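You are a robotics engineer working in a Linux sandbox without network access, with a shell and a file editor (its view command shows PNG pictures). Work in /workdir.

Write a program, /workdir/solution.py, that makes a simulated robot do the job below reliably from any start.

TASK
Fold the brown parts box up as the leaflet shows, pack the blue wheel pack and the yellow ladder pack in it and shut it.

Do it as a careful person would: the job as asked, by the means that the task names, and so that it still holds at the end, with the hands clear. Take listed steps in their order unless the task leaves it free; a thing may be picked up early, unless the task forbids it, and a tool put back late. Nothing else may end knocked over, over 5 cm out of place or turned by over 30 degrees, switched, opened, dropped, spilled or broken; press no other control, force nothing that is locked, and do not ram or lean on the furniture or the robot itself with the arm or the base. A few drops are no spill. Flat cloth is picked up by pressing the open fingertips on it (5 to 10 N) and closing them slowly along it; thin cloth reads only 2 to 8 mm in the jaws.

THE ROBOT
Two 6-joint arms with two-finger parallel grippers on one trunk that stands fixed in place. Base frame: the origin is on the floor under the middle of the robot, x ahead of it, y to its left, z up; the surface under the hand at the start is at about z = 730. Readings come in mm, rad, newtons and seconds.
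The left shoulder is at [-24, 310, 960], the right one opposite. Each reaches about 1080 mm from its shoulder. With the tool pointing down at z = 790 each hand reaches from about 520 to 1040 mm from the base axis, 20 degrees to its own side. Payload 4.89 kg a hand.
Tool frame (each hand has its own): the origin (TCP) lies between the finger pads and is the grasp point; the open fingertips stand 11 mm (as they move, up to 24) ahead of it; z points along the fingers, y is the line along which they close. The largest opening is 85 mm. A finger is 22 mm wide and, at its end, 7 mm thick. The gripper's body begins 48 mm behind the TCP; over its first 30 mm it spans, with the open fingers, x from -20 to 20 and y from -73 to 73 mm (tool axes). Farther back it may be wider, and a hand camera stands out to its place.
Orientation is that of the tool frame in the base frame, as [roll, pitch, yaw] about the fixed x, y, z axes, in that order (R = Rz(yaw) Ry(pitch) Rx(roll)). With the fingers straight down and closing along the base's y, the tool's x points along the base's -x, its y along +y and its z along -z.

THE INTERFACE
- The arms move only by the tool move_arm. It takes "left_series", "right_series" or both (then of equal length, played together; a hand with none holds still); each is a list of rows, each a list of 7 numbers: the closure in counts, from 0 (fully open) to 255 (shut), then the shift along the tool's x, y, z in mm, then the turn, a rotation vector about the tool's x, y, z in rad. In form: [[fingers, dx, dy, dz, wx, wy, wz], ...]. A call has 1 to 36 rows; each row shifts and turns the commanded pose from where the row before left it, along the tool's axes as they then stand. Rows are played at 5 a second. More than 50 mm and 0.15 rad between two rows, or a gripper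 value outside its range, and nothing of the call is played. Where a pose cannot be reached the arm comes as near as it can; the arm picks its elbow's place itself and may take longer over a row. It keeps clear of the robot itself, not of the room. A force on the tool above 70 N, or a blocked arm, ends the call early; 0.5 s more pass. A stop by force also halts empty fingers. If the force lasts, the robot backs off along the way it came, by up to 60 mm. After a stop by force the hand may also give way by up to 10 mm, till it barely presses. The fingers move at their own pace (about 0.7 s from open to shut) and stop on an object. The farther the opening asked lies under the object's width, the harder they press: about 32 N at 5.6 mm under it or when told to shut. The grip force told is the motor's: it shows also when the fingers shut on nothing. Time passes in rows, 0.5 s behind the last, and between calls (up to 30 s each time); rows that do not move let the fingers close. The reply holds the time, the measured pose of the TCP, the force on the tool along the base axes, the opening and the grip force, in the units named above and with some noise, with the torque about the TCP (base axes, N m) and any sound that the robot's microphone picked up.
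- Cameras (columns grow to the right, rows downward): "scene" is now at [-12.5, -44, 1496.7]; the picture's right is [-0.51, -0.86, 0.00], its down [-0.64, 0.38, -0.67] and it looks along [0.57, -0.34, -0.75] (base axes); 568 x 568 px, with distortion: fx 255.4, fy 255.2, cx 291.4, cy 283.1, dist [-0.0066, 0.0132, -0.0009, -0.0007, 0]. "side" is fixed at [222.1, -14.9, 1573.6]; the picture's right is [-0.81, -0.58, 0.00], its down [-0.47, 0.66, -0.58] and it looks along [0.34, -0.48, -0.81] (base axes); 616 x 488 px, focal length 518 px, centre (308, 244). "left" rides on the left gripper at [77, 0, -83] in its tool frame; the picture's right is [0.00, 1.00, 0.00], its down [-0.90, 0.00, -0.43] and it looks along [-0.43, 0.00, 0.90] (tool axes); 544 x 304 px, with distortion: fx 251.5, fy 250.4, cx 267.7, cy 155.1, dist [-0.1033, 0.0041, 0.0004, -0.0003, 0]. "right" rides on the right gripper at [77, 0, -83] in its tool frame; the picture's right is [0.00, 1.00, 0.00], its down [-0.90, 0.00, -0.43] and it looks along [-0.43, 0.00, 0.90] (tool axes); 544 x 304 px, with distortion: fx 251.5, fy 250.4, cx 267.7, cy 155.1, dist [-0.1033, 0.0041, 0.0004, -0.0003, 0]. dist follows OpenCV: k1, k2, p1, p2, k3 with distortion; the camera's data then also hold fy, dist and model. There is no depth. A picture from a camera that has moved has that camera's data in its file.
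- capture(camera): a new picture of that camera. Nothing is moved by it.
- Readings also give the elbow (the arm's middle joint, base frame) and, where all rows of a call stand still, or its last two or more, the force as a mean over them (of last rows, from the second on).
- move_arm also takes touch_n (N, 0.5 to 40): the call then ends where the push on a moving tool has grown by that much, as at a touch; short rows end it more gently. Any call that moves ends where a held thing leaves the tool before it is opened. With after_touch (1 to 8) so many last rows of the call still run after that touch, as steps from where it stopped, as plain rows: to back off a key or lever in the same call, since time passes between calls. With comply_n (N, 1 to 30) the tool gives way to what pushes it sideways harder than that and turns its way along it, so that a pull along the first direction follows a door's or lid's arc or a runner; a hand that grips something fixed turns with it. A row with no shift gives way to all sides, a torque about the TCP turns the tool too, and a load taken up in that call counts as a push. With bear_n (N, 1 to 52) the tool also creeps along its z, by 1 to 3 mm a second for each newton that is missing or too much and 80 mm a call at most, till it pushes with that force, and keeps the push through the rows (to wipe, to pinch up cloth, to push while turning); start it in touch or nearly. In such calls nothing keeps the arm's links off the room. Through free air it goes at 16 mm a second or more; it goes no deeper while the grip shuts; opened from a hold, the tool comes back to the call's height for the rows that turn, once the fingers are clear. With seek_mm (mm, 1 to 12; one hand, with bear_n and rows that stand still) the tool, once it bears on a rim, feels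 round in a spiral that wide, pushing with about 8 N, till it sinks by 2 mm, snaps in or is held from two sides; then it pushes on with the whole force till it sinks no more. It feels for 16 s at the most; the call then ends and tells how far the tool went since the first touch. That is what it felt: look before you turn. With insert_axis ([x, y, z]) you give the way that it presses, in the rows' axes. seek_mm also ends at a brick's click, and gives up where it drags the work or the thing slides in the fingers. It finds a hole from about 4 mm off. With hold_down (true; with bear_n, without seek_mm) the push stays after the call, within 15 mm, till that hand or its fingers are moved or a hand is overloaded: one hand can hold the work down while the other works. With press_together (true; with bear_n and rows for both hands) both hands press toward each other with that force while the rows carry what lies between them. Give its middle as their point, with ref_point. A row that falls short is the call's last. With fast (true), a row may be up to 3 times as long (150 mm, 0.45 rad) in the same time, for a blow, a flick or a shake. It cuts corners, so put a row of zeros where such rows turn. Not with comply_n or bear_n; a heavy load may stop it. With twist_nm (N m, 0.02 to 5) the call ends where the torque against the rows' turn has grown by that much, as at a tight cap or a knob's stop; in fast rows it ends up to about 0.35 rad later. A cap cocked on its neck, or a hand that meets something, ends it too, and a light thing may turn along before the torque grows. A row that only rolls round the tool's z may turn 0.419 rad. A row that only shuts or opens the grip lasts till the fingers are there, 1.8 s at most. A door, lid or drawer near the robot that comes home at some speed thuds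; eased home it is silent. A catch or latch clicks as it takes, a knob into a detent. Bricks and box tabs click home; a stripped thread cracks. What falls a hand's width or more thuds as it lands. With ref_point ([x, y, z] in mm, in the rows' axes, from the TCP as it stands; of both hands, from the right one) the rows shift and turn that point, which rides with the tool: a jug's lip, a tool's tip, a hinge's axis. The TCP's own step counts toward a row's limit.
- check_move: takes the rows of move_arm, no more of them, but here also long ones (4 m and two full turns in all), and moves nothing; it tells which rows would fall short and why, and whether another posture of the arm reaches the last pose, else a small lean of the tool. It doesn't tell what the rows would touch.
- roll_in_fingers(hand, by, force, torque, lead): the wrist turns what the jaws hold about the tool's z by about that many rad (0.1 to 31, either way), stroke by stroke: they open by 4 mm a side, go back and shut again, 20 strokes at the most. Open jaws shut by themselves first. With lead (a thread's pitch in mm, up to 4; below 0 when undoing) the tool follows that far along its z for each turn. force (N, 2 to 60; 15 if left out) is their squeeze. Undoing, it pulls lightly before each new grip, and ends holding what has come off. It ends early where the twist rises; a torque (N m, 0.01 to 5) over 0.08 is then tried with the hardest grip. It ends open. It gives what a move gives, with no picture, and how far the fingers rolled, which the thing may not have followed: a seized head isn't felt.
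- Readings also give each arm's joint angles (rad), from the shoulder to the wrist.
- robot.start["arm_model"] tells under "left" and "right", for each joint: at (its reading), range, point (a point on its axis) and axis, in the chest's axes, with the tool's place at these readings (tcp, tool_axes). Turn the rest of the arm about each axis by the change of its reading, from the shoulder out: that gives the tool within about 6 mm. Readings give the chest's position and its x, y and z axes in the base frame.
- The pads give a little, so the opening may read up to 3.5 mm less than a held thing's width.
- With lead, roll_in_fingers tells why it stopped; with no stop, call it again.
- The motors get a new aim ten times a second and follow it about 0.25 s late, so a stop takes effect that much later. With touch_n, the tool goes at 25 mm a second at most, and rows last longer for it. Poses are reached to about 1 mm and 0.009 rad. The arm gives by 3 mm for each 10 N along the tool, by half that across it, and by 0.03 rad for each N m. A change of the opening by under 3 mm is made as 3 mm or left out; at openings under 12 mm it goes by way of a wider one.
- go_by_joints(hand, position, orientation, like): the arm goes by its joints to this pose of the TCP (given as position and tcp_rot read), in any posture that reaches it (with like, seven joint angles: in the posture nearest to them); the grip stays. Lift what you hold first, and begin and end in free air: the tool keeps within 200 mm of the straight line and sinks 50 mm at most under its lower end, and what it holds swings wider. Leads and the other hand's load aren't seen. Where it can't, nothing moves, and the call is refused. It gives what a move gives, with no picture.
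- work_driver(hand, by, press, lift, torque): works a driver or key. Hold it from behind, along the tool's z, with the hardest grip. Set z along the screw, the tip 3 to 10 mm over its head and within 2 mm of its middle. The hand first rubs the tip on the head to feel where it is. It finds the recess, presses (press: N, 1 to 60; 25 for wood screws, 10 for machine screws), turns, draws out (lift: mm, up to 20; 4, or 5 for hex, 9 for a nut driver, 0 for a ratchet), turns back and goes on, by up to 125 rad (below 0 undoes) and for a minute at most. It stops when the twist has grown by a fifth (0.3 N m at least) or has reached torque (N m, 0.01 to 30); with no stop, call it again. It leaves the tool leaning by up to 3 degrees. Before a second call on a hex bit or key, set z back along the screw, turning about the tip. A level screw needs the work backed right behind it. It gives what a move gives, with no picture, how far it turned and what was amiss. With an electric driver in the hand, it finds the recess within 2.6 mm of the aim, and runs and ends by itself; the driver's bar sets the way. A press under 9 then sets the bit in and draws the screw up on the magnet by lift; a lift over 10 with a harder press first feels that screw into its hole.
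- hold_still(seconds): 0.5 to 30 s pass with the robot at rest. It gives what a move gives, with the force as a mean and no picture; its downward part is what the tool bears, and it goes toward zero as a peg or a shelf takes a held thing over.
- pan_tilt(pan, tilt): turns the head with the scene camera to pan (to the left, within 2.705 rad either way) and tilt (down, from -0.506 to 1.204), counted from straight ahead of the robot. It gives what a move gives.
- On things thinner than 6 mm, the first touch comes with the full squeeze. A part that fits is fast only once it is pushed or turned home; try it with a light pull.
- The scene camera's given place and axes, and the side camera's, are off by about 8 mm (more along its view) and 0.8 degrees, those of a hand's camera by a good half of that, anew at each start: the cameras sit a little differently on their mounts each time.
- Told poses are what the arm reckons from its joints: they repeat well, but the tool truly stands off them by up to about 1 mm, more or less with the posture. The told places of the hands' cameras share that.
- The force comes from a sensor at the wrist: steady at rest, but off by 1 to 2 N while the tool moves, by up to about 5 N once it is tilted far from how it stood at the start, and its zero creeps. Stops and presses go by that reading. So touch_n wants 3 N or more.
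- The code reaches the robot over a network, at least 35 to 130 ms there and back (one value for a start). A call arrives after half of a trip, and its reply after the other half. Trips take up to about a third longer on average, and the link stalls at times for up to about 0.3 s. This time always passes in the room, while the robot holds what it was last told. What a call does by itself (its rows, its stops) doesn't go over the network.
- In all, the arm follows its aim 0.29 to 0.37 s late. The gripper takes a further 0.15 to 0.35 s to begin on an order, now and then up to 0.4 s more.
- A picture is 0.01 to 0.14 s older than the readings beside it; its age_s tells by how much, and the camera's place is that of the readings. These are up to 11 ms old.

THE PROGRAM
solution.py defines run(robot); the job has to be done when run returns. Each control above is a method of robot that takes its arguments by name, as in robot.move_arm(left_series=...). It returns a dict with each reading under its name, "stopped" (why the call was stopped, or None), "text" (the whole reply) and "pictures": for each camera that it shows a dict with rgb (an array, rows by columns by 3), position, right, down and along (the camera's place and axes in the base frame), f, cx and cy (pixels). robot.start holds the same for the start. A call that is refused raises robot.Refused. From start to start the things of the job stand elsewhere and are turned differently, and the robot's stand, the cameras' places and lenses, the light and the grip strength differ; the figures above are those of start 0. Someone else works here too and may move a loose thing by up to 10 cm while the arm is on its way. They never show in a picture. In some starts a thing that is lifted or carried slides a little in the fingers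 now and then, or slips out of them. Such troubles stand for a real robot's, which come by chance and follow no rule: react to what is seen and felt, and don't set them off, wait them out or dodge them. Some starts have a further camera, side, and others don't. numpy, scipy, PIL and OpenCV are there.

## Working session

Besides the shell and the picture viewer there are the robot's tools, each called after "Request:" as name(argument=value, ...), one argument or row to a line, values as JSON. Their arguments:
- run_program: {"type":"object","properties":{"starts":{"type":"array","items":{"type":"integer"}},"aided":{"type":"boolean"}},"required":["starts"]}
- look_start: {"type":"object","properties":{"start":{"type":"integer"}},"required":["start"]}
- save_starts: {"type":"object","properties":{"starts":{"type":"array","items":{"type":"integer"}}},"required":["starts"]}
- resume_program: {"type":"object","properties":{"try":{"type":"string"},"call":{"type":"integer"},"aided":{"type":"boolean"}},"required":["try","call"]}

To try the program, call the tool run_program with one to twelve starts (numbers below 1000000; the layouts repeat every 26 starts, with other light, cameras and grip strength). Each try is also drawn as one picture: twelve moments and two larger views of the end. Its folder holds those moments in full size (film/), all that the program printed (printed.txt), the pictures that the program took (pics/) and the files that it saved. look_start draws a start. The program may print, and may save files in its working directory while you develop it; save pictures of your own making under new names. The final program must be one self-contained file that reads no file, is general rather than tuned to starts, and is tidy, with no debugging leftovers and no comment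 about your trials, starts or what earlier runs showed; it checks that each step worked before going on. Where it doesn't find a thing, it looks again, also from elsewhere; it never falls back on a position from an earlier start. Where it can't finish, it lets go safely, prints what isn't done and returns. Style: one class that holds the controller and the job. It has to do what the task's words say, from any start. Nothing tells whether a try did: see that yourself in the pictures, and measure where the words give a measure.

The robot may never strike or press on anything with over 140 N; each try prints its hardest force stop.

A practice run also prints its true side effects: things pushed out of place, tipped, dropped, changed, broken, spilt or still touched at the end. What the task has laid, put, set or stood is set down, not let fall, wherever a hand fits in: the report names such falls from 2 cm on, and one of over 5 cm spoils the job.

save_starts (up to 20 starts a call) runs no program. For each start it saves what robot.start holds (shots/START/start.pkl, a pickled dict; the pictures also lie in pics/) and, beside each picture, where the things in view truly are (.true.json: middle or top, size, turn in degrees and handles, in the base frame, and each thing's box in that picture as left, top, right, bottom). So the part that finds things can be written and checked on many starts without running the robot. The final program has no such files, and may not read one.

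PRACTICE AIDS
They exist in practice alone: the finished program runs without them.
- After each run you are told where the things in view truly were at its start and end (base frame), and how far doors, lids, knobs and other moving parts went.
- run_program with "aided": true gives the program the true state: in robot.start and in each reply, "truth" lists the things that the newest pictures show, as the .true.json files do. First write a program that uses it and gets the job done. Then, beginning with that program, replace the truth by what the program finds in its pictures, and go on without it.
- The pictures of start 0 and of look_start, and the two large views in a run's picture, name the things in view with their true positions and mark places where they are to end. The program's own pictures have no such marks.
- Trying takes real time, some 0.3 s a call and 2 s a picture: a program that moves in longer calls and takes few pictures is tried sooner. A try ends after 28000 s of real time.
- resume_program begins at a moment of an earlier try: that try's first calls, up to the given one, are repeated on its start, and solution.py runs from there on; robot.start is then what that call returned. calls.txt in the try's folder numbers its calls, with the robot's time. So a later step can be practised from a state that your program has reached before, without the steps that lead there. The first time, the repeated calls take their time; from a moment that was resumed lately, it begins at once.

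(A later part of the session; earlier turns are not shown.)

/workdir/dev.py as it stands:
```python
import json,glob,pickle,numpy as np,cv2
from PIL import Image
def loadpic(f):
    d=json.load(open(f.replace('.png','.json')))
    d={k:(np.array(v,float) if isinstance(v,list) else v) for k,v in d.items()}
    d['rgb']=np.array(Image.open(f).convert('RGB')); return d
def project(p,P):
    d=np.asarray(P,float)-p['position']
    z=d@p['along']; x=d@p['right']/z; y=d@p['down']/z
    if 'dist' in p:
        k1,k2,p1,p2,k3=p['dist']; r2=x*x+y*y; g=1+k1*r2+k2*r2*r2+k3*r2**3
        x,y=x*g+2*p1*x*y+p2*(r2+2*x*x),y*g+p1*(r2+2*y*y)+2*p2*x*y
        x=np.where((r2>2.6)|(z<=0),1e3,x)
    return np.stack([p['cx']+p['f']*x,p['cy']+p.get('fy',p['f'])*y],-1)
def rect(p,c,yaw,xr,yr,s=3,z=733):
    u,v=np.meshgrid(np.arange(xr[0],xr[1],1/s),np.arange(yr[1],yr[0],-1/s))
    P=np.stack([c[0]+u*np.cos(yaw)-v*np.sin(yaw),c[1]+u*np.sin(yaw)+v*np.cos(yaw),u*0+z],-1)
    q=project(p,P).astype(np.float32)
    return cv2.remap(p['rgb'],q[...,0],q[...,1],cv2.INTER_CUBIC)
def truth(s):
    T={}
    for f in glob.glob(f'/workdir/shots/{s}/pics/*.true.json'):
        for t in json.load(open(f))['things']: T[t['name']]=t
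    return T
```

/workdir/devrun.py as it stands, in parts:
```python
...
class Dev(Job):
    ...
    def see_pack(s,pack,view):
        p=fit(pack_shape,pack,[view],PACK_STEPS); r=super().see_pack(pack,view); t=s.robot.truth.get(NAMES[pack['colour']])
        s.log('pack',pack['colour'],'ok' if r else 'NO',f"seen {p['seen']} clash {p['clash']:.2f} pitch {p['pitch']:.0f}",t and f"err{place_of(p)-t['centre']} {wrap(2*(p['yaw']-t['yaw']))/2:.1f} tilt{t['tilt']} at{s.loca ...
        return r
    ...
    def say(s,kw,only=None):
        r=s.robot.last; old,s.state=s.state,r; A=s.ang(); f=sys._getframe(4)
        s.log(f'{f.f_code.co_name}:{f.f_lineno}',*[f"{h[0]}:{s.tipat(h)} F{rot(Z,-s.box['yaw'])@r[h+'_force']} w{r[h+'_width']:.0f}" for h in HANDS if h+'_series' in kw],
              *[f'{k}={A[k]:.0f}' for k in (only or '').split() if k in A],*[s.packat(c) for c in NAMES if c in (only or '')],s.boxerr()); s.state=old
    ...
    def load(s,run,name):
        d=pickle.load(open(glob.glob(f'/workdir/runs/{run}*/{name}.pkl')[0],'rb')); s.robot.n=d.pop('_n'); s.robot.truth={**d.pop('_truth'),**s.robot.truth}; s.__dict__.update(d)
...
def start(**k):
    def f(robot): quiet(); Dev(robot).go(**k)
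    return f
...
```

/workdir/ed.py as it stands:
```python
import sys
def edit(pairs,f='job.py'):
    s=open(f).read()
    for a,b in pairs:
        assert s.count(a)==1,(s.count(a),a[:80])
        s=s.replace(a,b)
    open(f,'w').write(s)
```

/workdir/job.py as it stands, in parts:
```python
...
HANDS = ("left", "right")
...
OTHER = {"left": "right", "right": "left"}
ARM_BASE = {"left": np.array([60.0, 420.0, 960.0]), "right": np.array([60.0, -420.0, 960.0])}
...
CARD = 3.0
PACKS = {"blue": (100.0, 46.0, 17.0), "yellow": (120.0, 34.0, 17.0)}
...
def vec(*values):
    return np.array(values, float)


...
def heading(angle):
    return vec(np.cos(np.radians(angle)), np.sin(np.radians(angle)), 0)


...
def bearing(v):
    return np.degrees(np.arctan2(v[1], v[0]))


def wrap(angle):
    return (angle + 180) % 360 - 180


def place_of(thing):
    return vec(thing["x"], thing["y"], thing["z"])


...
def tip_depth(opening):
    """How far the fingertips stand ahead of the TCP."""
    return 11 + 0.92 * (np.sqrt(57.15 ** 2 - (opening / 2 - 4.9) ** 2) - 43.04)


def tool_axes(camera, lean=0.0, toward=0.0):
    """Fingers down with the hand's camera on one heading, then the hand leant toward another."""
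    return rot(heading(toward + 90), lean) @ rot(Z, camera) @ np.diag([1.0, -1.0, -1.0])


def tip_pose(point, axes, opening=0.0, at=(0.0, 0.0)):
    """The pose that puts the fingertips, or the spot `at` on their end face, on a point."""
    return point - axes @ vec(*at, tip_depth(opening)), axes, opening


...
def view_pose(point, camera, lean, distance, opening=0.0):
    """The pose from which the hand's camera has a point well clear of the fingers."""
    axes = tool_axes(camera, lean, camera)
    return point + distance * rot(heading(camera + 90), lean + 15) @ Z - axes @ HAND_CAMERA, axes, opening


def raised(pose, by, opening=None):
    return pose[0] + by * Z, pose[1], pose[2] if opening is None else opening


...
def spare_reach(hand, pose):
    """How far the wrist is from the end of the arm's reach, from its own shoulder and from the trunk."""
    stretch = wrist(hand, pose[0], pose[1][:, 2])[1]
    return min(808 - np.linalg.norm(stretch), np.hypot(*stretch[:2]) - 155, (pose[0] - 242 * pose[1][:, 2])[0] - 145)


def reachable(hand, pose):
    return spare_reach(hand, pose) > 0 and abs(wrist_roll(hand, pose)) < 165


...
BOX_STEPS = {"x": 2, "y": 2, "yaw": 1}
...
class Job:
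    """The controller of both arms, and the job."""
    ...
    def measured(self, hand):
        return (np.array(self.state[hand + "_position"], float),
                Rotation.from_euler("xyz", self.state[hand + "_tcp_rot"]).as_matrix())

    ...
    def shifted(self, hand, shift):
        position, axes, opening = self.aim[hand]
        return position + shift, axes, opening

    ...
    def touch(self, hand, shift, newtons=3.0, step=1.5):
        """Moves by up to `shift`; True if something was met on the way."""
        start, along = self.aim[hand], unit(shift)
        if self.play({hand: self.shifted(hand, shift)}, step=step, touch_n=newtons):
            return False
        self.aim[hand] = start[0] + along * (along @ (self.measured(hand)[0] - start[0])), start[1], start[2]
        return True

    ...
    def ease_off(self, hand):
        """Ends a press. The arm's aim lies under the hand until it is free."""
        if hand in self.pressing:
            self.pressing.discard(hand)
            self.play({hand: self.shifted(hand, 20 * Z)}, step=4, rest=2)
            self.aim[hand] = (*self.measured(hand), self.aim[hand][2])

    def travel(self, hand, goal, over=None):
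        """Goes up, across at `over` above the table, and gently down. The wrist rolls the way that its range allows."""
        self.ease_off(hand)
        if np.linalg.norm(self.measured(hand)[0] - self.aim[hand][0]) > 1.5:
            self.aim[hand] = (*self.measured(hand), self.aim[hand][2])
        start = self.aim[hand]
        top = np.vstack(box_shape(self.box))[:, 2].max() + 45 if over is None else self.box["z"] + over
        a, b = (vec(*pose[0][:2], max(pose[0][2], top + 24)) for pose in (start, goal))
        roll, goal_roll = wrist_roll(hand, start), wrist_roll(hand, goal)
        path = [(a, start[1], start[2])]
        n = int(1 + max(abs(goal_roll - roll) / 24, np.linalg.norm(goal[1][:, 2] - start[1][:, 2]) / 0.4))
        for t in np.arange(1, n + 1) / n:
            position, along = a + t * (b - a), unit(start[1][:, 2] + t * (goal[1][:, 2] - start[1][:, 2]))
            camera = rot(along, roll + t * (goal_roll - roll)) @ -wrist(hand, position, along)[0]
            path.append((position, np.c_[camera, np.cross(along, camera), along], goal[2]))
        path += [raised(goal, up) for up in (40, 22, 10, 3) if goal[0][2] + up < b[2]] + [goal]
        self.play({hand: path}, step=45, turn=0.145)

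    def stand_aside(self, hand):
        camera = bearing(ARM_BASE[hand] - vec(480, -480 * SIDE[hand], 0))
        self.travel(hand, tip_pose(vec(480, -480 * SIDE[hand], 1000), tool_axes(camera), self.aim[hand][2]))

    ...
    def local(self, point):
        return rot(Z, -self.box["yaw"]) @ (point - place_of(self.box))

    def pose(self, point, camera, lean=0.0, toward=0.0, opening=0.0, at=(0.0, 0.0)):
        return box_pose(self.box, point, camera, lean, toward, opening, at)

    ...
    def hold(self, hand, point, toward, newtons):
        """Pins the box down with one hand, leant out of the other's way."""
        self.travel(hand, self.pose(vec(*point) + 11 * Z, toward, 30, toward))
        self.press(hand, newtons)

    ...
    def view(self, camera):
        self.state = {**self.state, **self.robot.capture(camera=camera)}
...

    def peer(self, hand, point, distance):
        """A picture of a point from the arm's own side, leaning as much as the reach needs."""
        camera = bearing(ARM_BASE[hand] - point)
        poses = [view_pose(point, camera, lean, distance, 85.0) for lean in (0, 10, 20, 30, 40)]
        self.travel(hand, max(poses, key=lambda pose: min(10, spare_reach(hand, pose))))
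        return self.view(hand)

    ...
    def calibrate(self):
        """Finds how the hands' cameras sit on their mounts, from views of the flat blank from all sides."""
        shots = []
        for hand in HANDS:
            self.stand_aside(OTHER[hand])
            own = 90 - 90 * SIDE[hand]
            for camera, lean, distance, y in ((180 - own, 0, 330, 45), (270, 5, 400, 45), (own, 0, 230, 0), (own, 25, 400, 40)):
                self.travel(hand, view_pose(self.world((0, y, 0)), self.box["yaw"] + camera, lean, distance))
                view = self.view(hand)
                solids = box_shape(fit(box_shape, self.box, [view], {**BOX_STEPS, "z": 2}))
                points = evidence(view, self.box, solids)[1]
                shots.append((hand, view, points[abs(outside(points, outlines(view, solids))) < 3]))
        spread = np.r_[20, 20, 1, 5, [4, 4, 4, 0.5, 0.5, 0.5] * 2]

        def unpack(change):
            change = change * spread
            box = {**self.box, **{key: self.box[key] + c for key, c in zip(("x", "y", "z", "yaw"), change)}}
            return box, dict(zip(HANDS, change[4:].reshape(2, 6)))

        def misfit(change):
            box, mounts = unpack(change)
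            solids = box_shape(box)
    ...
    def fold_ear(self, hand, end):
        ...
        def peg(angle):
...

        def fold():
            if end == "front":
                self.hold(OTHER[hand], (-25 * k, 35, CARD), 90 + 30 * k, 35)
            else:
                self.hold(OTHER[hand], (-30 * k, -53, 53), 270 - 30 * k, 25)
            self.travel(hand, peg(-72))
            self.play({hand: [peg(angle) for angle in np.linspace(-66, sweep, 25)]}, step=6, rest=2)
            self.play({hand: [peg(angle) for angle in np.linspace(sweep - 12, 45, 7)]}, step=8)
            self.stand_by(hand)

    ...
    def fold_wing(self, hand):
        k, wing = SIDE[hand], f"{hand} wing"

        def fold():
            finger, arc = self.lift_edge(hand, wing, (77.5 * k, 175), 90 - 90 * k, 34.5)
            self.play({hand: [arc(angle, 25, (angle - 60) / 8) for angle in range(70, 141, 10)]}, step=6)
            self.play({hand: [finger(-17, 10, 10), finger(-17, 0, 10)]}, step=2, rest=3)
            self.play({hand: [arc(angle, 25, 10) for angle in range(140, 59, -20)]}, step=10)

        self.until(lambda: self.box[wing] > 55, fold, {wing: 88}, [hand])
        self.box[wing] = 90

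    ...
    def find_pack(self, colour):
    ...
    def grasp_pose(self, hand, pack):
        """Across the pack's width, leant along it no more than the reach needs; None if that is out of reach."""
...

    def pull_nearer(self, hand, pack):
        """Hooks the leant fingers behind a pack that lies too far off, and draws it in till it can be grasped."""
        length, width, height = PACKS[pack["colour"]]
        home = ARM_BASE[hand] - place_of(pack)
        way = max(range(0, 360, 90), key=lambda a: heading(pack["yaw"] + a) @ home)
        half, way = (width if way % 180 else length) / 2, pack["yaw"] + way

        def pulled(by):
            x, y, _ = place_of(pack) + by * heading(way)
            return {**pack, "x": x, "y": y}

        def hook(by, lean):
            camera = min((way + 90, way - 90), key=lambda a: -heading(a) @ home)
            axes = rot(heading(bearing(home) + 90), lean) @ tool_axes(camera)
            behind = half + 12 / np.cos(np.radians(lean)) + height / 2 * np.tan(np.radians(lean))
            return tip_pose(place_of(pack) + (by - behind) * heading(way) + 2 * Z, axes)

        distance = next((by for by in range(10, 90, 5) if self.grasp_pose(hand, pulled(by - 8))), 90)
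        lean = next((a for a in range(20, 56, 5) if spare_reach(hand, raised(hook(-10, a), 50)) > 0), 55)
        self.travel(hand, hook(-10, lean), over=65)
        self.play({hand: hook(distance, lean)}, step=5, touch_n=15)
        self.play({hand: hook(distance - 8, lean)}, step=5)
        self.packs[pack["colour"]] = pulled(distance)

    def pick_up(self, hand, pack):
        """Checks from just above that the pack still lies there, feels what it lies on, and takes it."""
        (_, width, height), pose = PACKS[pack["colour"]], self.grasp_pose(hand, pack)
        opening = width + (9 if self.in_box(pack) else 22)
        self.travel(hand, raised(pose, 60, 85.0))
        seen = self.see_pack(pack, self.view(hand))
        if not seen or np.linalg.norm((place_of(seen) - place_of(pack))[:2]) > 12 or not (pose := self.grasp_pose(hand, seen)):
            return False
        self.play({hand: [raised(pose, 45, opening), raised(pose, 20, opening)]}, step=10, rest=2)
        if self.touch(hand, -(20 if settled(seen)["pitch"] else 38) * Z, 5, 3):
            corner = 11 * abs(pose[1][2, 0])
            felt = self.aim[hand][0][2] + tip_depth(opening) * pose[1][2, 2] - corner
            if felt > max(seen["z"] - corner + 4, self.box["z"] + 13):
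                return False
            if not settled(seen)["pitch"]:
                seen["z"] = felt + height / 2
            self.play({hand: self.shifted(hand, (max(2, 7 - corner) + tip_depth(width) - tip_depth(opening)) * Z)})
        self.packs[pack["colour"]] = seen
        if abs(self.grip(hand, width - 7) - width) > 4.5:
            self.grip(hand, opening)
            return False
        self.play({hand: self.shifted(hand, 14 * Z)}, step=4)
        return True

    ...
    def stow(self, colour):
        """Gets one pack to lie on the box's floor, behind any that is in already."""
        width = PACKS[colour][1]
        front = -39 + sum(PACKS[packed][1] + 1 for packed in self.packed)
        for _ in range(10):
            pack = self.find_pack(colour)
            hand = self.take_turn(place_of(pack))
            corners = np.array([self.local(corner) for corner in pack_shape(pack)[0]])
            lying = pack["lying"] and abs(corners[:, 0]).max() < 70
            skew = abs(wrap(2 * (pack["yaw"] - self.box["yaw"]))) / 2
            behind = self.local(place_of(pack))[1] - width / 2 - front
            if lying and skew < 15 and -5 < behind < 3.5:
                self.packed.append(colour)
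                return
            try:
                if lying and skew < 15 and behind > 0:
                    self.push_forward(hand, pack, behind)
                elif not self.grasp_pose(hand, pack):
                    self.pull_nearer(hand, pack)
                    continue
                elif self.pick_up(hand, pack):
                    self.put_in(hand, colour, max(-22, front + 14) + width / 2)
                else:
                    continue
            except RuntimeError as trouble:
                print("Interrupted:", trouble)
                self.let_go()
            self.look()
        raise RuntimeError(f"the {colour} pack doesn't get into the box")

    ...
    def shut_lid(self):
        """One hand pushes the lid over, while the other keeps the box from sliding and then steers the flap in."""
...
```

```bash
cd /workdir; sed -n '/== 5/,/== 6/p' runs/047_start30/log.txt | cut -c1-250; sed -n '/== 14/,/== 15/p' runs/047_start30/log.txt | cut -c1-150 | tail -18; cat > solution.py <<'E'
import sys; sys.path.insert(0,'/workdir')
from devrun import *
def run(robot):
    j=Dev(robot); j.load('047_start30','cp5'); s=j
    j.robot.verbose=lambda kw:j.say(kw,'LFE LS')
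    s.hold('right',(25,35,CARD),60,35)
    play=s.robot.r.move_arm
    goal=s.pose(vec(-81.5,-58.3,5)+36*heading(-90-72),270)
    print(s.local(goal[0]))
    s.travel('left',raised(goal,40))
    for up in (22,15,10,6,3,0): s.play({'left':raised(goal,up)},step=3,touch_n=15)
    s.view('left'); s.view('scene')
E
```

```text
92 t232 == 5 fold the right front ear in
  ! 96 t246 travel:470 fold:781 stopped in row 22 (left hand): the force on the tool passed its limit at 76 N (the reading 
Interrupted: stopped in row 22 (left hand): the force on the tool passed its limit at 76 N (the readings are from after the stop); the commanded pose is now the measured one
103 t258 look err(1.6,-2.0,-0.6,-0.3) seen 1837 clash 0.006 LFE=-36/-34 LS=81/81
115 t291 look err(1.4,-2.3,0.4,-0.3) seen 1717 clash 0.004 LFE=78/75 LS=88/83
115 t291 == 6 fold the left front ear in
264 t664 look err(1.2,-1.1,0.4,0.1) seen 1531 clash 0.004
267 t671 pack blue ok seen 422 clash 0.02 pitch -1 err[-0.6 -2.1 -0.2] 0.1 tilt0 at[  1. -11.  11.]
276 t689 look err(1.1,-0.9,0.4,0.0) seen 1516 clash 0.004
279 t696 pack blue ok seen 408 clash 0.04 pitch -4 err[ 0.3 -1.8 -2.8] 0.9 tilt0 at[  1. -15.  11.]
283 t702 pack yellow ok seen 315 clash 0.03 pitch 2 err[ 0.6 -1.4 -1.5] -0.4 tilt0 at[241. 349.  17.]
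286 t706 pack yellow ok seen 467 clash 0.02 pitch 0 err[ 0.5 -1.  -1.4] -0.1 tilt0 at[241. 349.  17.]
294 t722 pack yellow ok seen 372 clash 0.05 pitch -1 err[-2.4 -1.1 -3.8] 1.2 tilt0 at[-1. 39. 65.]
294 t722 measure True err(-0.3,1.8,0.4,0.4) seen 499 clash 0.002
302 t736 look err(1.1,-1.6,0.4,0.1) seen 1482 clash 0.003
305 t743 pack yellow ok seen 466 clash 0.03 pitch -23 err[-2.2 -3.8  5.9] 1.5 tilt21 at[-1. 44. 32.]
308 t748 pack yellow ok seen 341 clash 0.08 pitch -16 err[-1.3 -2.4  2.7] 1.2 tilt21 at[-1. 44. 32.]
314 t758 pack yellow ok seen 458 clash 0.06 pitch 2 err[-1.3 -2.3 -0.3] 0.1 tilt5 at[-1. 40. 61.]
314 t758 measure True err(1.9,-1.3,0.4,0.8) seen 852 clash 0.001
322 t772 look err(1.2,-1.7,0.4,0.1) seen 1521 clash 0.004
325 t779 pack yellow ok seen 404 clash 0.04 pitch 4 err[-1.1 -3.4  6.4] -1.1 tilt0 at[-2. 40. 11.]
334 t798 look err(1.3,-1.6,0.4,0.1) seen 1525 clash 0.004
337 t805 pack yellow ok seen 447 clash 0.02 pitch 2 err[-0.9 -2.4  5. ] 0.3 tilt0 at[-2. 27. 11.]
338 t806 == 15 pack both packs
```

Request:
resume_program(
  try="047_start30",
  call=92,
  aided=true,
)

```text
start 30: the program ran to its end; ended at 254 s after 12 calls; force stops 0; side effects: spares box is still touched; spares box left front ear is still touched; picture: runs/048_start30/film.png
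truly, at the start (base frame, mm): brown parts box middle [804.0, 103.0, 731.0], turned 137.0 degrees; blue wheel pack middle [1034.0, -78.0, 747.0], turned -149.0 degrees; brown parts box inside top [803.0, 102.0, 733.0], turned 137.0 degrees; yellow ladder pack middle [988.0, -1.0, 747.0], turned -149.0 degrees; brown parts box right front ear middle [788.0, 236.0, 731.0], turned to -0.0 degrees (shut 90.0, open 0.0); brown parts box lid flap middle [644.0, -68.0, 731.0], turned to 0.0 degrees (shut 90.0, open 0.0); brown parts box right side middle [729.0, 174.0, 731.0], turned to 0.0 degrees (shut 90.0, open 0.0); brown parts box left lid wing middle [760.0, -80.0, 731.0], turned to 0.0 degrees (shut 90.0, open 0.0); brown parts box lid middle [694.0, -14.0, 731.0], turned to -0.0 degrees (shut 90.0, open 0.0); brown parts box right back ear middle [673.0, 114.0, 731.0], turned to 0.0 degrees (shut 90.0, open 0.0); brown parts box wall top middle [878.0, 182.0, 731.0], turned to -0.0 degrees (shut 90.0, open 0.0); brown parts box front wall middle [861.0, 164.0, 731.0], turned to -0.0 degrees (shut 90.0, open 0.0); brown parts box inner wall middle [895.0, 200.0, 731.0], turned to 0.0 degrees (shut 90.0, open 0.0); brown parts box right lid wing middle [625.0, 47.0, 731.0], turned to 0.0 degrees (shut 90.0, open 0.0); brown parts box left back ear middle [823.0, -27.0, 731.0], turned to 0.0 degrees (shut 90.0, open 0.0); brown parts box back wall middle [748.0, 43.0, 731.0], turned to -0.0 degrees (shut 90.0, open 0.0)
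truly, at the end (base frame, mm): brown parts box middle [591.0, 149.0, 731.0], turned -76.0 degrees; blue wheel pack middle [1034.0, -78.0, 747.0], turned -149.0 degrees; brown parts box inside top [592.0, 150.0, 733.0], turned -76.0 degrees; yellow ladder pack middle [988.0, -1.0, 747.0], turned -149.0 degrees; brown parts box left front ear middle [489.0, 227.0, 751.0], turned to -34.0 degrees (shut 90.0, open 0.0); brown parts box back wall middle [672.0, 169.0, 731.0], turned to 0.3 degrees (shut 90.0, open 0.0); brown parts box right side middle [611.0, 67.0, 753.0], turned to 81.3 degrees (shut 90.0, open 0.0); brown parts box right back ear middle [690.0, 71.0, 750.0], turned to -37.2 degrees (shut 90.0, open 0.0); brown parts box left side middle [571.0, 232.0, 753.0], turned to 81.4 degrees (shut 90.0, open 0.0); brown parts box right front ear middle [543.0, 77.0, 757.0], turned to 78.0 degrees (shut 90.0, open 0.0); brown parts box lid middle [747.0, 188.0, 732.0], turned to -0.1 degrees (shut 90.0, open 0.0); brown parts box front wall middle [510.0, 129.0, 732.0], turned to 0.1 degrees (shut 90.0, open 0.0); brown parts box wall top middle [486.0, 123.0, 732.0], turned to 0.0 degrees (shut 90.0, open 0.0); brown parts box left back ear middle [642.0, 265.0, 750.0], turned to -38.8 degrees (shut 90.0, open 0.0); brown parts box right lid wing middle [772.0, 98.0, 732.0], turned to 0.8 degrees (shut 90.0, open 0.0); brown parts box inner wall middle [462.0, 118.0, 732.0], turned to -0.0 degrees (shut 90.0, open 0.0)
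truly, parts that move: brown parts box right front ear turns from 90 (shut) to 0 (open) degrees: -0 at the start, -77.3 to 145.4 on the way, 78 at the end; brown parts box lid flap turns from 90 (shut) to 0 (open) degrees: 0 at the start, 0 to 0 on the way, 0 at the end; brown parts box right side turns from 90 (shut) to 0 (open) degrees: 0 at the start, 0 to 160.5 on the way, 81.3 at the end; brown parts box left lid wing turns from 90 (shut) to 0 (open) degrees: 0 at the start, 0 to 0.7 on the way, 0.6 at the end; brown parts box lid turns from 90 (shut) to 0 (open) degrees: -0 at the start, -0.1 to -0 on the way, -0.1 at the end; brown parts box right back ear turns from 90 (shut) to 0 (open) degrees: 0 at the start, -77.3 to 1.1 on the way, -37.2 at the end; brown parts box wall top turns from 90 (shut) to 0 (open) degrees: -0 at the start, -0 to -0 on the way, 0 at the end; brown parts box front wall turns from 90 (shut) to 0 (open) degrees: -0 at the start, -0 to 0.2 on the way, 0.1 at the end
93 t236 travel:470 r:[24.2 34.7 14.2] F[0.8 0.3 0.6] w0 LFE=-39 LS=87 err(2.1,-1.9,0.4,-0.3)
94 t238 touch:434 r:[24.1 34.4  8.2] F[0.6 0.2 0.8] w0 LFE=-39 LS=87 err(2.1,-1.9,0.4,-0.3)
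95 t240 press:444 r:[23.9 34.5  7.5] F[  3.8 -10.8  36.8] w0 LFE=-39 LS=87 err(1.9,-2.8,0.4,-0.3)
[-115.7  -69.4   28.8]
96 t245 travel:470 l:[-114.9  -70.6   46.7] F[ 0.2 -0.3  0.4] w0 LFE=-39 LS=87 err(1.9,-2.8,0.4,-0.3)
97 t247 run:11 l:[-115.6  -70.9   33.5] F[ 0.1 -0.7  3.3] w0 LFE=-33 LS=81 err(1.9,-2.8,0.4,-0.3)
98 t248 run:11 l:[-115.6  -70.5   33.4] F[-0.8 -0.6  3.4] w0 LFE=-34 LS=82 err(1.7,-3.8,0.4,-0.3)
99 t250 run:11 l:[-115.5  -70.2   33.5] F[-0.4 -0.7  3.7] w0 LFE=-34 LS=81 err(1.7,-3.8,0.4,-0.3)
100 t251 run:11 l:[-115.9  -69.9   33.4] F[-0.2 -0.5  3.8] w0 LFE=-34 LS=81 err(1.7,-3.8,0.4,-0.3)
101 t252 run:11 l:[-115.7  -70.    33.5] F[-0.6 -1.   4.1] w0 LFE=-34 LS=81 err(1.7,-3.8,0.4,-0.3)
102 t254 run:11 l:[-115.7  -70.    33.4] F[-0.6 -1.   3.6] w0 LFE=-34 LS=81 err(1.7,-3.8,0.4,-0.3)
```

```bash
cd /workdir; cat > t_far.py <<'E'
from job import *
import dev
j=Job.__new__(Job)
for n in range(26):
    T=dev.truth(n); out=[]
    for c,k in(('blue','blue wheel pack'),('yellow','yellow ladder pack')):
        t=T[k]; p={'colour':c,**dict(zip('xyz',t['centre'])),'yaw':t['yaw'],'pitch':0}
        v=place_of(p)-ARM_BASE['right']; g=j.grasp_pose('right',p)
        out.append(f"{c[0]} d{np.hypot(*v[:2]):.0f} off{abs(wrap(2*(t['yaw']-bearing(v)))/2):.0f} "+('NO' if g is None else 'lean%.0f'%np.degrees(np.arccos(-g[1][2,2]))))
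    if 'NO' in ''.join(out) or any(not o.endswith('lean0') for o in out): print(n,*out)
E
python3 t_far.py; grep -n "pack yellow\|pack blue" runs/047_start28/log.txt | head -8 | cut -c1-120; sed -n '250,262p' runs/047_start28/calls.txt | cut -c1-100
```

```text
1 b d987 off86 NO y d897 off86 lean0
2 b d1041 off67 NO y d959 off65 lean30
4 b d1032 off12 lean30 y d1018 off7 lean30
5 b d892 off1 leannan y d898 off6 leannan
6 b d1032 off28 NO y d993 off24 lean25
8 b d982 off57 lean35 y d1059 off60 NO
9 b d946 off41 lean15 y d891 off36 lean0
10 b d941 off35 lean10 y d996 off39 lean30
11 b d965 off17 lean15 y d944 off12 lean10
12 b d542 off42 leannan y d486 off35 leannan
13 b d1022 off11 lean30 y d1008 off6 lean25
14 b d952 off87 NO y d862 off86 lean0
15 b d906 off37 lean0 y d963 off41 lean20
16 b d993 off88 NO y d903 off88 lean0
17 b d1036 off32 NO y d992 off27 lean25
18 b d837 off57 leannan y d914 off60 lean5
21 b d964 off35 lean15 y d1017 off39 lean35
22 b d965 off14 lean15 y d946 off9 lean10
23 b d1031 off34 NO y d984 off29 lean20
24 b d903 off48 leannan y d971 off51 lean25
25 b d982 off35 lean25 y d935 off30 lean10
36:221 t576 pack yellow ok seen 397 clash 0.04 pitch -1 err[ 1.4  0.4 -3.7] 0.2 tilt0 at[302. 353.  18.]
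37:224 t583 pack yellow ok seen 452 clash 0.02 pitch 1 err[-0.5  3.1 -2.6] -0.3 tilt0 at[302. 353.  18.]
38:232 t598 pack yellow ok seen 333 clash 0.17 pitch -1 err[-1.3  2.5 -2.8] -0.1 tilt1 at[ 3. -6. 63.]
41:243 t621 pack yellow ok seen 453 clash 0.03 pitch 2 err[-1.4  0.4  3.1] -0.2 tilt0 at[ 2. -3. 12.]
43:255 t648 pack yellow ok seen 472 clash 0.02 pitch 5 err[-0.8  0.5  6.4] -0.7 tilt0 at[  2. -25.  12.]
44:259 t655 pack blue ok seen 338 clash 0.03 pitch 2 err[-2.1  0.4  1.3] -1.5 tilt0 at[325. 440.  18.]
48:270 t678 pack blue ok seen 365 clash 0.03 pitch 2 err[-1.9  0.   1.8] -1.4 tilt0 at[326. 440.  18.]
52:281 t702 pack blue ok seen 367 clash 0.03 pitch 1 err[-1.8  0.5  1.5] -0.9 tilt0 at[326. 440.  18.]
250 640.2 s move_arm
251 640.3 s capture
252 640.5 s capture
253 644.1 s move_arm
254 647.5 s move_arm
255 647.6 s capture
256 649.2 s move_arm
257 650.5 s move_arm
258 654.8 s move_arm
259 654.9 s capture
260 656.4 s move_arm
261 659.4 s move_arm
262 661.0 s move_arm/workdir/t_far.py:9: RuntimeWarning: invalid value encountered in arccos
  out.append(f"{c[0]} d{np.hypot(*v[:2]):.0f} off{abs(wrap(2*(t['yaw']-bearing(v)))/2):.0f} "+('NO' if g is None else 'lean%.0f'%np.degrees(np.arccos(-g[1][2,2]))))
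```

```bash
cd /workdir; cat > solution.py <<'E'
import sys; sys.path.insert(0,'/workdir')
from devrun import *
def run(robot):
    j=Dev(robot); j.load('047_start28','cp14'); s=j; s.packed=['yellow']; s.aim={h:(*s.measured(h),85.) for h in HANDS}; hand='right'
    def rep(kw):
        T=s.robot.last['truth']; print(np.array(s.robot.last['right_force']),[(t['name'][:6],t['centre'],t['yaw'],t['tilt']) for t in T if 'size' in t and 'centre' in t and 'box' not in t['name']])
    s.robot.verbose=rep
    pack=s.see_pack(s.packs['blue'],s.view('right'))
    length,width,height=PACKS['blue']; home=ARM_BASE[hand]-place_of(pack); way=bearing(home)
    end=heading(pack['yaw'])*np.sign(heading(pack['yaw'])@home)
    spot=place_of(pack)+15*end+height/2*Z
    poses=[tip_pose(spot,tool_axes(way,lean,way),at=(11,0)) for lean in range(20,46,5)]
    pose=max(poses,key=lambda p:min(0,spare_reach(hand,raised(p,50)))); print([round(spare_reach(hand,raised(p,50))) for p in poses])
    s.travel(hand,raised(pose,15),over=65)
    s.touch(hand,-25*Z,3,2)
    for i in range(3):
        s.play({hand:s.shifted(hand,20*heading(way))},step=4,bear_n=6,insert_axis=[float(v) for v in s.aim[hand][1].T@-Z])
    s.pressing.add(hand); s.ease_off(hand)
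    p=s.find_pack('blue'); print(p,s.grasp_pose(hand,p) is not None)
E
```

```text
(no output)
```

Request:
resume_program(
  try="047_start28",
  call=259,
  aided=true,
)

```text
start 28: the program ran to its end; ended at 673 s after 10 calls; force stops 0; side effects: none; picture: runs/049_start28/film.png
truly, at the start (base frame, mm): brown parts box middle [623.0, 39.0, 731.0], turned -123.0 degrees; blue wheel pack middle [1068.0, -159.0, 747.0], turned -98.0 degrees; brown parts box inside top [624.0, 39.0, 733.0], turned -123.0 degrees; yellow ladder pack middle [979.0, -146.0, 747.0], turned -98.0 degrees; brown parts box right back ear middle [636.0, -92.0, 731.0], turned to 0.0 degrees (shut 90.0, open 0.0); brown parts box right lid wing middle [709.0, -128.0, 731.0], turned to 0.0 degrees (shut 90.0, open 0.0); brown parts box right side middle [566.0, -47.0, 731.0], turned to 0.0 degrees (shut 90.0, open 0.0); brown parts box left front ear middle [608.0, 172.0, 731.0], turned to -0.0 degrees (shut 90.0, open 0.0); brown parts box wall top middle [532.0, 99.0, 731.0], turned to -0.0 degrees (shut 90.0, open 0.0); brown parts box front wall middle [553.0, 85.0, 731.0], turned to -0.0 degrees (shut 90.0, open 0.0); brown parts box inner wall middle [512.0, 112.0, 731.0], turned to 0.0 degrees (shut 90.0, open 0.0); brown parts box left side middle [679.0, 126.0, 731.0], turned to 0.0 degrees (shut 90.0, open 0.0); brown parts box right front ear middle [495.0, 0.0, 731.0], turned to -0.0 degrees (shut 90.0, open 0.0); brown parts box back wall middle [693.0, -6.0, 731.0], turned to -0.0 degrees (shut 90.0, open 0.0); brown parts box left back ear middle [748.0, 80.0, 731.0], turned to 0.0 degrees (shut 90.0, open 0.0); brown parts box lid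 middle [758.0, -49.0, 731.0], turned to -0.0 degrees (shut 90.0, open 0.0)
truly, at the end (base frame, mm): brown parts box middle [591.0, 107.0, 731.0], turned -83.0 degrees; blue wheel pack middle [1068.0, -160.0, 747.0], turned -98.0 degrees; brown parts box inside top [592.0, 108.0, 733.0], turned -83.0 degrees; yellow ladder pack middle [565.0, 103.0, 741.0], turned -87.0 degrees; spares project board middle [1023.0, -153.0, 734.0], turned -98.0 degrees; brown parts box right lid wing middle [733.0, 48.0, 805.0], turned to 90.9 degrees (shut 90.0, open 0.0); brown parts box lid flap middle [775.0, 131.0, 842.0], turned to 56.4 degrees (shut 90.0, open 0.0); brown parts box left side middle [580.0, 188.0, 753.0], turned to 89.7 degrees (shut 90.0, open 0.0); brown parts box lid middle [731.0, 125.0, 791.0], turned to -0.1 degrees (shut 90.0, open 0.0); parts box leaflet middle [1107.0, 210.0, 863.0], turned -59.0 degrees; brown parts box left front ear middle [526.0, 154.0, 753.0], turned to 89.5 degrees (shut 90.0, open 0.0); brown parts box left lid wing middle [714.0, 200.0, 805.0], turned to 91.5 degrees (shut 90.0, open 0.0); brown parts box right back ear middle [658.0, 58.0, 753.0], turned to 85.2 degrees (shut 90.0, open 0.0); brown parts box left back ear middle [643.0, 172.0, 753.0], turned to 84.9 degrees (shut 90.0, open 0.0); silicone tub middle [816.0, 665.0, 780.0], turned -31.0 degrees; brown parts box wall top middle [532.0, 100.0, 775.0], turned to 81.0 degrees (shut 90.0, open 0.0)
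truly, parts that move: brown parts box right back ear turns from 90 (shut) to 0 (open) degrees: 0 at the start, -78.9 to 159.3 on the way, 85.2 at the end; brown parts box right lid wing turns from 90 (shut) to 0 (open) degrees: 0 at the start, 0 to 171.7 on the way, 90.9 at the end; brown parts box right side turns from 90 (shut) to 0 (open) degrees: 0 at the start, 0 to 161.2 on the way, 89.9 at the end; brown parts box left front ear turns from 90 (shut) to 0 (open) degrees: -0 at the start, -78.8 to 147.4 on the way, 89.5 at the end; brown parts box wall top turns from 90 (shut) to 0 (open) degrees: -0 at the start, -0 to 96.7 on the way, 81 at the end; brown parts box front wall turns from 90 (shut) to 0 (open) degrees: -0 at the start, -0.1 to 91 on the way, 89.4 at the end; brown parts box inner wall turns from 90 (shut) to 0 (open) degrees: 0 at the start, 0 to 108.3 on the way, 97.9 at the end; brown parts box left side turns from 90 (shut) to 0 (open) degrees: 0 at the start, 0 to 161.1 on the way, 89.7 at the end
219 t655 pack blue ok seen 338 clash 0.03 pitch 2 err[-2.2  0.2  1.6] -1.7 tilt0 at[326. 440.  18.]
[-44, -24, -6, 11, 25, 36]
[ 0.  -0.2  1.1] [('blue w', [1068.0, -159.0, 747.0], -98.0, 0), ('yellow', [565.0, 103.0, 741.0], -87.0, 0), ('spares', [1023.0, -153.0, 734.0], -98.0, 0)]
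[0.7 0.5 1.9] [('blue w', [1068.0, -159.0, 747.0], -98.0, 0), ('yellow', [565.0, 103.0, 741.0], -87.0, 0), ('spares', [1023.0, -153.0, 734.0], -98.0, 0)]
[2.7 2.1 5.6] [('blue w', [1067.0, -159.0, 749.0], -98.0, 5), ('yellow', [565.0, 103.0, 741.0], -87.0, 0), ('spares', [1023.0, -153.0, 734.0], -98.0, 0)]
[ 0.4  0.6 -0.5] [('blue w', [1068.0, -160.0, 747.0], -98.0, 0), ('yellow', [565.0, 103.0, 741.0], -87.0, 0), ('spares', [1023.0, -153.0, 734.0], -98.0, 0)]
[1.6 0.  0.1] [('blue w', [1068.0, -160.0, 747.0], -98.0, 0), ('yellow', [565.0, 103.0, 741.0], -87.0, 0), ('spares', [1023.0, -153.0, 734.0], -98.0, 0)]
[ 0.1 -0.4 -1.2] [('blue w', [1068.0, -160.0, 747.0], -98.0, 0), ('yellow', [565.0, 103.0, 741.0], -87.0, 0), ('spares', [1023.0, -153.0, 734.0], -98.0, 0)]
[ 0.  -0.5 -0.8] [('blue w', [1068.0, -160.0, 747.0], -98.0, 0), ('yellow', [565.0, 103.0, 741.0], -87.0, 0), ('spares', [1023.0, -153.0, 734.0], -98.0, 0), ('silico', [816.0, 665.0, 780.0], -31.0, 0)]
[ 0.  -0.5  0.1] [('blue w', [1068.0, -160.0, 747.0], -98.0, 0), ('yellow', [565.0, 103.0, 741.0], -87.0, 0), ('spares', [1023.0, -153.0, 734.0], -98.0, 0), ('silico', [816.0, 665.0, 780.0], -31.0, 0)]
228 t672 pack blue ok seen 342 clash 0.03 pitch 1 err[-1.9  1.4  1.2] -1.4 tilt0 at[327. 440.  18.]
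{'colour': 'blue', 'z': np.float64(748.1598643575967), 'pitch': np.float64(1.372955542223568), 'x': np.float64(1066.0813424842988), 'y': np.float64(-158.61853886815902), 'yaw': np.float64(80.62014148635352), 'seen': 342, 'votes': np.float32(4147.0), 'clash': np.float64(0.03309320126069338), 'lying': False} False
```

```bash
cd /workdir; cat > e3.py <<'E'
from ed import edit
import re
s=open('job.py').read()
a=s.index('    def pull_nearer('); b=s.index('    def pick_up(')
edit([
(s[a:b],'''    def pull_nearer(self, hand, pack):
        """Hooks the leant fingers behind the near end of a pack that lies too far off, and draws it in."""
        length, width, _ = PACKS[pack["colour"]]
        home = bearing(ARM_BASE[hand] - place_of(pack))
        end, way = (v * np.sign(v @ heading(home)) for v in (heading(pack["yaw"]), heading(pack["yaw"] + 90)))
        spot = place_of(pack) + (length / 2 - 18) * end - (width / 2 + 19) * way + 20 * Z
        hook = least_lean(hand, [tip_pose(spot, tool_axes(home, lean, home), at=(11, 0)) for lean in range(20, 49, 4)])
        self.travel(hand, (hook[0] + 30 * heading(home) + 10 * Z, *hook[1:]), over=60)
        self.play({hand: hook}, step=8)
        if self.touch(hand, -25 * Z, 4, 3):
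            self.play({hand: self.shifted(hand, 3 * Z)})
        self.touch(hand, 55 * way, 15, 4)
        self.play({hand: [self.shifted(hand, -6 * way), self.shifted(hand, 30 * Z)]}, step=6)
        self.packs[pack["colour"]] = {**pack, **dict(zip("xyz", place_of(pack) + 30 * way))}

'''),
('''def reachable(hand, pose):''','''def least_lean(hand, poses):
    """The first of the poses that is in reach, else the one that is nearest to it."""
    return max(poses, key=lambda pose: min(5, spare_reach(hand, pose)))


def reachable(hand, pose):'''),
('''        poses = [view_pose(point, camera, lean, distance, 85.0) for lean in (0, 10, 20, 30, 40)]
        self.travel(hand, max(poses, key=lambda pose: min(10, spare_reach(hand, pose))))''',
'''        self.travel(hand, least_lean(hand, [view_pose(point, camera, lean, distance, 85.0) for lean in range(0, 41, 10)]))'''),
('''        path += [raised(goal, up) for up in (40, 22, 10, 3) if goal[0][2] + up < b[2]] + [goal]
        self.play({hand: path}, step=45, turn=0.145)
''','''        descent = min(45.0, b[2] - goal[0][2])
        self.play({hand: path + [raised(goal, descent)]}, step=45, turn=0.145)
        if descent > 0 and not self.play({hand: goal}, step=5, touch_n=14):
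            raise RuntimeError(f"something is in the {hand} hand's way")
'''),
('''            self.travel(hand, peg(-72))
            self.play({hand: [peg(angle) for angle in np.linspace(-66, sweep, 25)]}''','''            self.travel(hand, peg(-92))
            self.play({hand: [peg(angle) for angle in np.linspace(-84, sweep, 27)]}'''),
('''max(-22, front + 14) + width / 2''','''max(-22, front + 10) + width / 2'''),
('''self.box[wing] > 55''','''self.box[wing] > 48'''),
('''        shots = []
        for hand in HANDS:
            self.stand_aside(OTHER[hand])
''','''        shots = []
        for hand in HANDS:
            self.stand_aside(OTHER[hand])
            self.travel(hand, self.pose((0, 0, 12), 270))
            if not self.touch(hand, -18 * Z):
                raise RuntimeError("the blank isn't under the fingers")
            heights.append(self.aim[hand][0][2] - tip_depth(0) - CARD)
'''),
('''        shots = []
        for hand in HANDS:''','''        shots, heights = [], []
        for hand in HANDS:'''),
('''        spread = np.r_[20, 20, 1, 5, [4, 4, 4, 0.5, 0.5, 0.5] * 2]
''','''        self.box["z"] = np.mean(heights)
        spread = np.r_[20, 20, 5, [4, 4, 4, 0.5, 0.5, 0.5] * 2]
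'''),
('''zip(("x", "y", "z", "yaw"), change)}}
            return box, dict(zip(HANDS, change[4:].reshape(2, 6)))''','''zip(BOX_STEPS, change)}}
            return box, dict(zip(HANDS, change[3:].reshape(2, 6)))'''),
('''        """Finds how the hands' cameras sit on their mounts, from views of the flat blank from all sides."""''',
 '''        """Feels the table's height, and finds how the hands' cameras sit from views all round the flat blank."""'''),
])
E
python3 e3.py; cat > solution.py <<'E'
import sys; sys.path.insert(0,'/workdir')
from devrun import *
def run(robot):
    j=Dev(robot); j.load('047_start28','cp14'); s=j; s.packed=['yellow']; s.aim={h:(*s.measured(h),85.) for h in HANDS}
    s.stow('blue')
    j.robot.verbose=lambda kw:j.say(kw,'BW LID FL')
    s.look=lambda *a:None; s.stand_by=lambda h:None
    try: s.until=lambda d,a,e:a(); s.shut_lid()
    except RuntimeError as e: print(e)
    s.travel('left',s.pose((0,-30,60),180),over=60)
    for n in (3,6,10,15): s.touch('left',-20*Z,n,1.5)
    s.play({'left':s.shifted('left',30*Z)},rest=5)
E
```

```text
(no output)
```

Request:
resume_program(
  try="047_start28",
  call=259,
  aided=true,
)

```text
start 28: the program ran to its end; ended at 855 s after 93 calls; force stops 0; side effects: none; picture: runs/050_start28/film.png
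truly, at the start (base frame, mm): brown parts box middle [623.0, 39.0, 731.0], turned -123.0 degrees; blue wheel pack middle [1068.0, -159.0, 747.0], turned -98.0 degrees; brown parts box inside top [624.0, 39.0, 733.0], turned -123.0 degrees; yellow ladder pack middle [979.0, -146.0, 747.0], turned -98.0 degrees; brown parts box right back ear middle [636.0, -92.0, 731.0], turned to 0.0 degrees (shut 90.0, open 0.0); brown parts box right lid wing middle [709.0, -128.0, 731.0], turned to 0.0 degrees (shut 90.0, open 0.0); brown parts box right side middle [566.0, -47.0, 731.0], turned to 0.0 degrees (shut 90.0, open 0.0); brown parts box left front ear middle [608.0, 172.0, 731.0], turned to -0.0 degrees (shut 90.0, open 0.0); brown parts box wall top middle [532.0, 99.0, 731.0], turned to -0.0 degrees (shut 90.0, open 0.0); brown parts box front wall middle [553.0, 85.0, 731.0], turned to -0.0 degrees (shut 90.0, open 0.0); brown parts box inner wall middle [512.0, 112.0, 731.0], turned to 0.0 degrees (shut 90.0, open 0.0); brown parts box left side middle [679.0, 126.0, 731.0], turned to 0.0 degrees (shut 90.0, open 0.0); brown parts box right front ear middle [495.0, 0.0, 731.0], turned to -0.0 degrees (shut 90.0, open 0.0); brown parts box back wall middle [693.0, -6.0, 731.0], turned to -0.0 degrees (shut 90.0, open 0.0); brown parts box left back ear middle [748.0, 80.0, 731.0], turned to 0.0 degrees (shut 90.0, open 0.0); brown parts box lid middle [758.0, -49.0, 731.0], turned to -0.0 degrees (shut 90.0, open 0.0)
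truly, at the end (base frame, mm): brown parts box middle [589.0, 108.0, 731.0], turned -83.0 degrees; blue wheel pack middle [606.0, 111.0, 741.0], turned -83.0 degrees; brown parts box inside top [591.0, 108.0, 733.0], turned -83.0 degrees; yellow ladder pack middle [562.0, 104.0, 741.0], turned -87.0 degrees; brown parts box wall top middle [531.0, 101.0, 775.0], turned to 81.5 degrees (shut 90.0, open 0.0); brown parts box lid middle [596.0, 109.0, 771.0], turned to 96.1 degrees (shut 90.0, open 0.0); brown parts box inner wall middle [535.0, 101.0, 754.0], turned to 97.7 degrees (shut 90.0, open 0.0); brown parts box lid flap middle [540.0, 102.0, 751.0], turned to 83.2 degrees (shut 90.0, open 0.0); brown parts box front wall middle [528.0, 100.0, 753.0], turned to 89.4 degrees (shut 90.0, open 0.0); brown parts box right lid wing middle [604.0, 32.0, 755.0], turned to 90.1 degrees (shut 90.0, open 0.0); brown parts box left lid wing middle [585.0, 185.0, 755.0], turned to 90.8 degrees (shut 90.0, open 0.0); brown parts box right side middle [600.0, 27.0, 753.0], turned to 89.9 degrees (shut 90.0, open 0.0); brown parts box left side middle [579.0, 189.0, 753.0], turned to 89.8 degrees (shut 90.0, open 0.0); brown parts box back wall middle [652.0, 116.0, 753.0], turned to 87.3 degrees (shut 90.0, open 0.0); brown parts box right back ear middle [655.0, 59.0, 753.0], turned to 89.3 degrees (shut 90.0, open 0.0); brown parts box left back ear middle [640.0, 172.0, 753.0], turned to 89.4 degrees (shut 90.0, open 0.0)
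truly, parts that move: brown parts box right back ear turns from 90 (shut) to 0 (open) degrees: 0 at the start, 0 to 90 on the way, 89.3 at the end; brown parts box right lid wing turns from 90 (shut) to 0 (open) degrees: 0 at the start, 0 to 90.9 on the way, 90.1 at the end; brown parts box right side turns from 90 (shut) to 0 (open) degrees: 0 at the start, 0 to 89.9 on the way, 89.9 at the end; brown parts box left front ear turns from 90 (shut) to 0 (open) degrees: -0 at the start, -0 to -0 on the way, -0 at the end; brown parts box wall top turns from 90 (shut) to 0 (open) degrees: -0 at the start, -0 to 81.5 on the way, 81.5 at the end; brown parts box front wall turns from 90 (shut) to 0 (open) degrees: -0 at the start, -0 to 90.4 on the way, 89.4 at the end; brown parts box inner wall turns from 90 (shut) to 0 (open) degrees: 0 at the start, 0 to 97.9 on the way, 97.7 at the end; brown parts box left side turns from 90 (shut) to 0 (open) degrees: 0 at the start, 0 to 89.8 on the way, 89.8 at the end
ress:449 r:[  0.4 -53.6  54.3] F[ 4.1 -1.5 25.1] w0 BW=35 LID=-0 FL=56 err(0.1,-1.5,-1.0,0.4)
289 t794 travel:475 l:[  1.9 232.6 110.2] F[-0.5  0.5  1.4] w0 BW=35 LID=-0 FL=56 err(0.1,-1.5,-1.0,0.4)
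290 t796 travel:476 l:[  1.6 232.5  65.2] F[-0.1  1.3  1.5] w0 BW=34 LID=-0 FL=60 err(0.1,-1.5,-1.0,0.4)
291 t804 shut:1153 l:[  1.3  54.1 130.5] F[-0.8  1.6  1.8] w0 BW=91 LID=12 FL=57 err(0.1,-1.5,-2.0,0.4) tilt1
292 t808 shut:1153 l:[ 1.2 18.9 89.5] F[-0.7  1.1  3.5] w0 BW=91 LID=49 FL=56 err(0.1,-1.5,-1.0,0.4)
293 t810 ease_off:456 r:[  0.8 -53.8  62.9] F[0.6 0.8 0.7] w0 BW=91 LID=49 FL=56 err(0.1,-1.5,-1.0,0.4)
294 t813 shut:1156 r:[ -0.7 -71.6  30. ] F[0.4 0.5 0.8] w0 BW=91 LID=49 FL=56 err(0.1,-1.5,-1.0,0.4)
295 t816 shut:1157 l:[ 1.3 20.6 65.3] F[-0.5 -0.1  4.1] w0 BW=91 LID=68 FL=56 err(0.1,-1.5,-1.0,0.4)
296 t820 shut:1158 l:[ 1.3 46.7 59.6] F[0.4 0.5 3.3] w58 BW=90 LID=69 FL=56 err(0.3,0.5,-1.0,0.4)
297 t822 shut:1159 l:[ 1.6 39.3 50.5] F[-1.1  1.5  2.8] w58 BW=91 LID=67 FL=56 err(0.3,0.5,-1.0,0.4)
298 t826 shut:1160 r:[ -0.5 -80.8  76.4] F[-0.1  0.1 -0.2] w0 BW=91 LID=67 FL=56 err(0.3,0.5,-1.0,0.4)
299 t830 shut:1161 r:[ -0.4 -55.3  55.4] F[-0.2 -2.7  0.6] w0 BW=87 LID=72 FL=105 err(0.3,0.5,-1.0,0.4)
300 t832 shut:1162 l:[ 1.9 38.4 42.8] F[-1.   4.1  6.5] w57 r:[ -0.3 -60.2  49.8] F[-0.2  0.2  0.4] w0 BW=86 LID=84 FL=92 err(0.3,0.5,-1.0,0.4)
301 t835 shut:1163 r:[ -0.4 -95.1  57.6] F[-0.7  0.9  0.2] w0 BW=86 LID=84 FL=91 err(0.5,1.5,-1.0,0.4)
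302 t837 shut:1164 l:[ 1.8 37.7 31.8] F[-0.8 -0.7  4.2] w56 BW=87 LID=95 FL=84 err(0.5,1.5,-1.0,0.4)
303 t840 shut:1165 l:[ 1.6 40.5 56.8] F[-0.2  0.5  1.4] w58 BW=87 LID=95 FL=84 err(0.5,1.5,-1.0,0.4)
304 t842 travel:475 r:[  89.8 -124.7   99.4] F[-0.1  1.  -0.3] w0 BW=87 LID=95 FL=84 err(0.5,1.5,-1.0,0.4)
305 t844 travel:475 l:[ -0.5 -29.8  60.6] F[-0.4  0.7  1.4] w0 BW=87 LID=95 FL=84 err(0.5,1.5,-1.0,0.4)
306 t845 travel:476 l:[ -0.4 -29.8  60.4] F[-0.4  0.7  1.4] w0 BW=87 LID=95 FL=84 err(0.5,1.5,-1.0,0.4)
307 t848 touch:439 l:[ -0.1 -29.7  43.3] F[-0.3  0.1  1.9] w0 BW=87 LID=95 FL=84 err(0.5,1.5,-1.0,0.4)
308 t850 touch:439 l:[ -0.6 -29.7  42.5] F[-0.2  0.5  1. ] w0 BW=87 LID=96 FL=83 err(0.5,1.5,-1.0,0.4)
309 t851 touch:439 l:[ -0.2 -29.5  41.8] F[-0.2  0.5  2.8] w0 BW=87 LID=96 FL=83 err(0.5,1.5,-1.0,0.4)
310 t853 touch:439 l:[ -0.1 -29.5  41.8] F[0.  0.3 2.9] w0 BW=87 LID=96 FL=83 err(0.5,1.5,-1.0,0.4)
311 t855 run:12 l:[ -0.2 -29.4  71.4] F[-0.2  0.6  1.2] w0 BW=87 LID=96 FL=83 err(0.5,1.5,-1.0,0.4)
```

```bash
cd /workdir; python3 - <<'E'
from ed import edit
edit([('''        descent = min(45.0, b[2] - goal[0][2])
''','''        descent = min(45.0, b[2] - goal[0][2]) if b[2] - goal[0][2] > 8 else 0.0
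'''),('if descent > 0 and not','if descent and not')])
E
cat > solution.py <<'E'
import sys; sys.path.insert(0,'/workdir')
from devrun import *
run=start()
E
python3 dry.py 600 140 -81 | tail -1
```

```text
1842 rows
```

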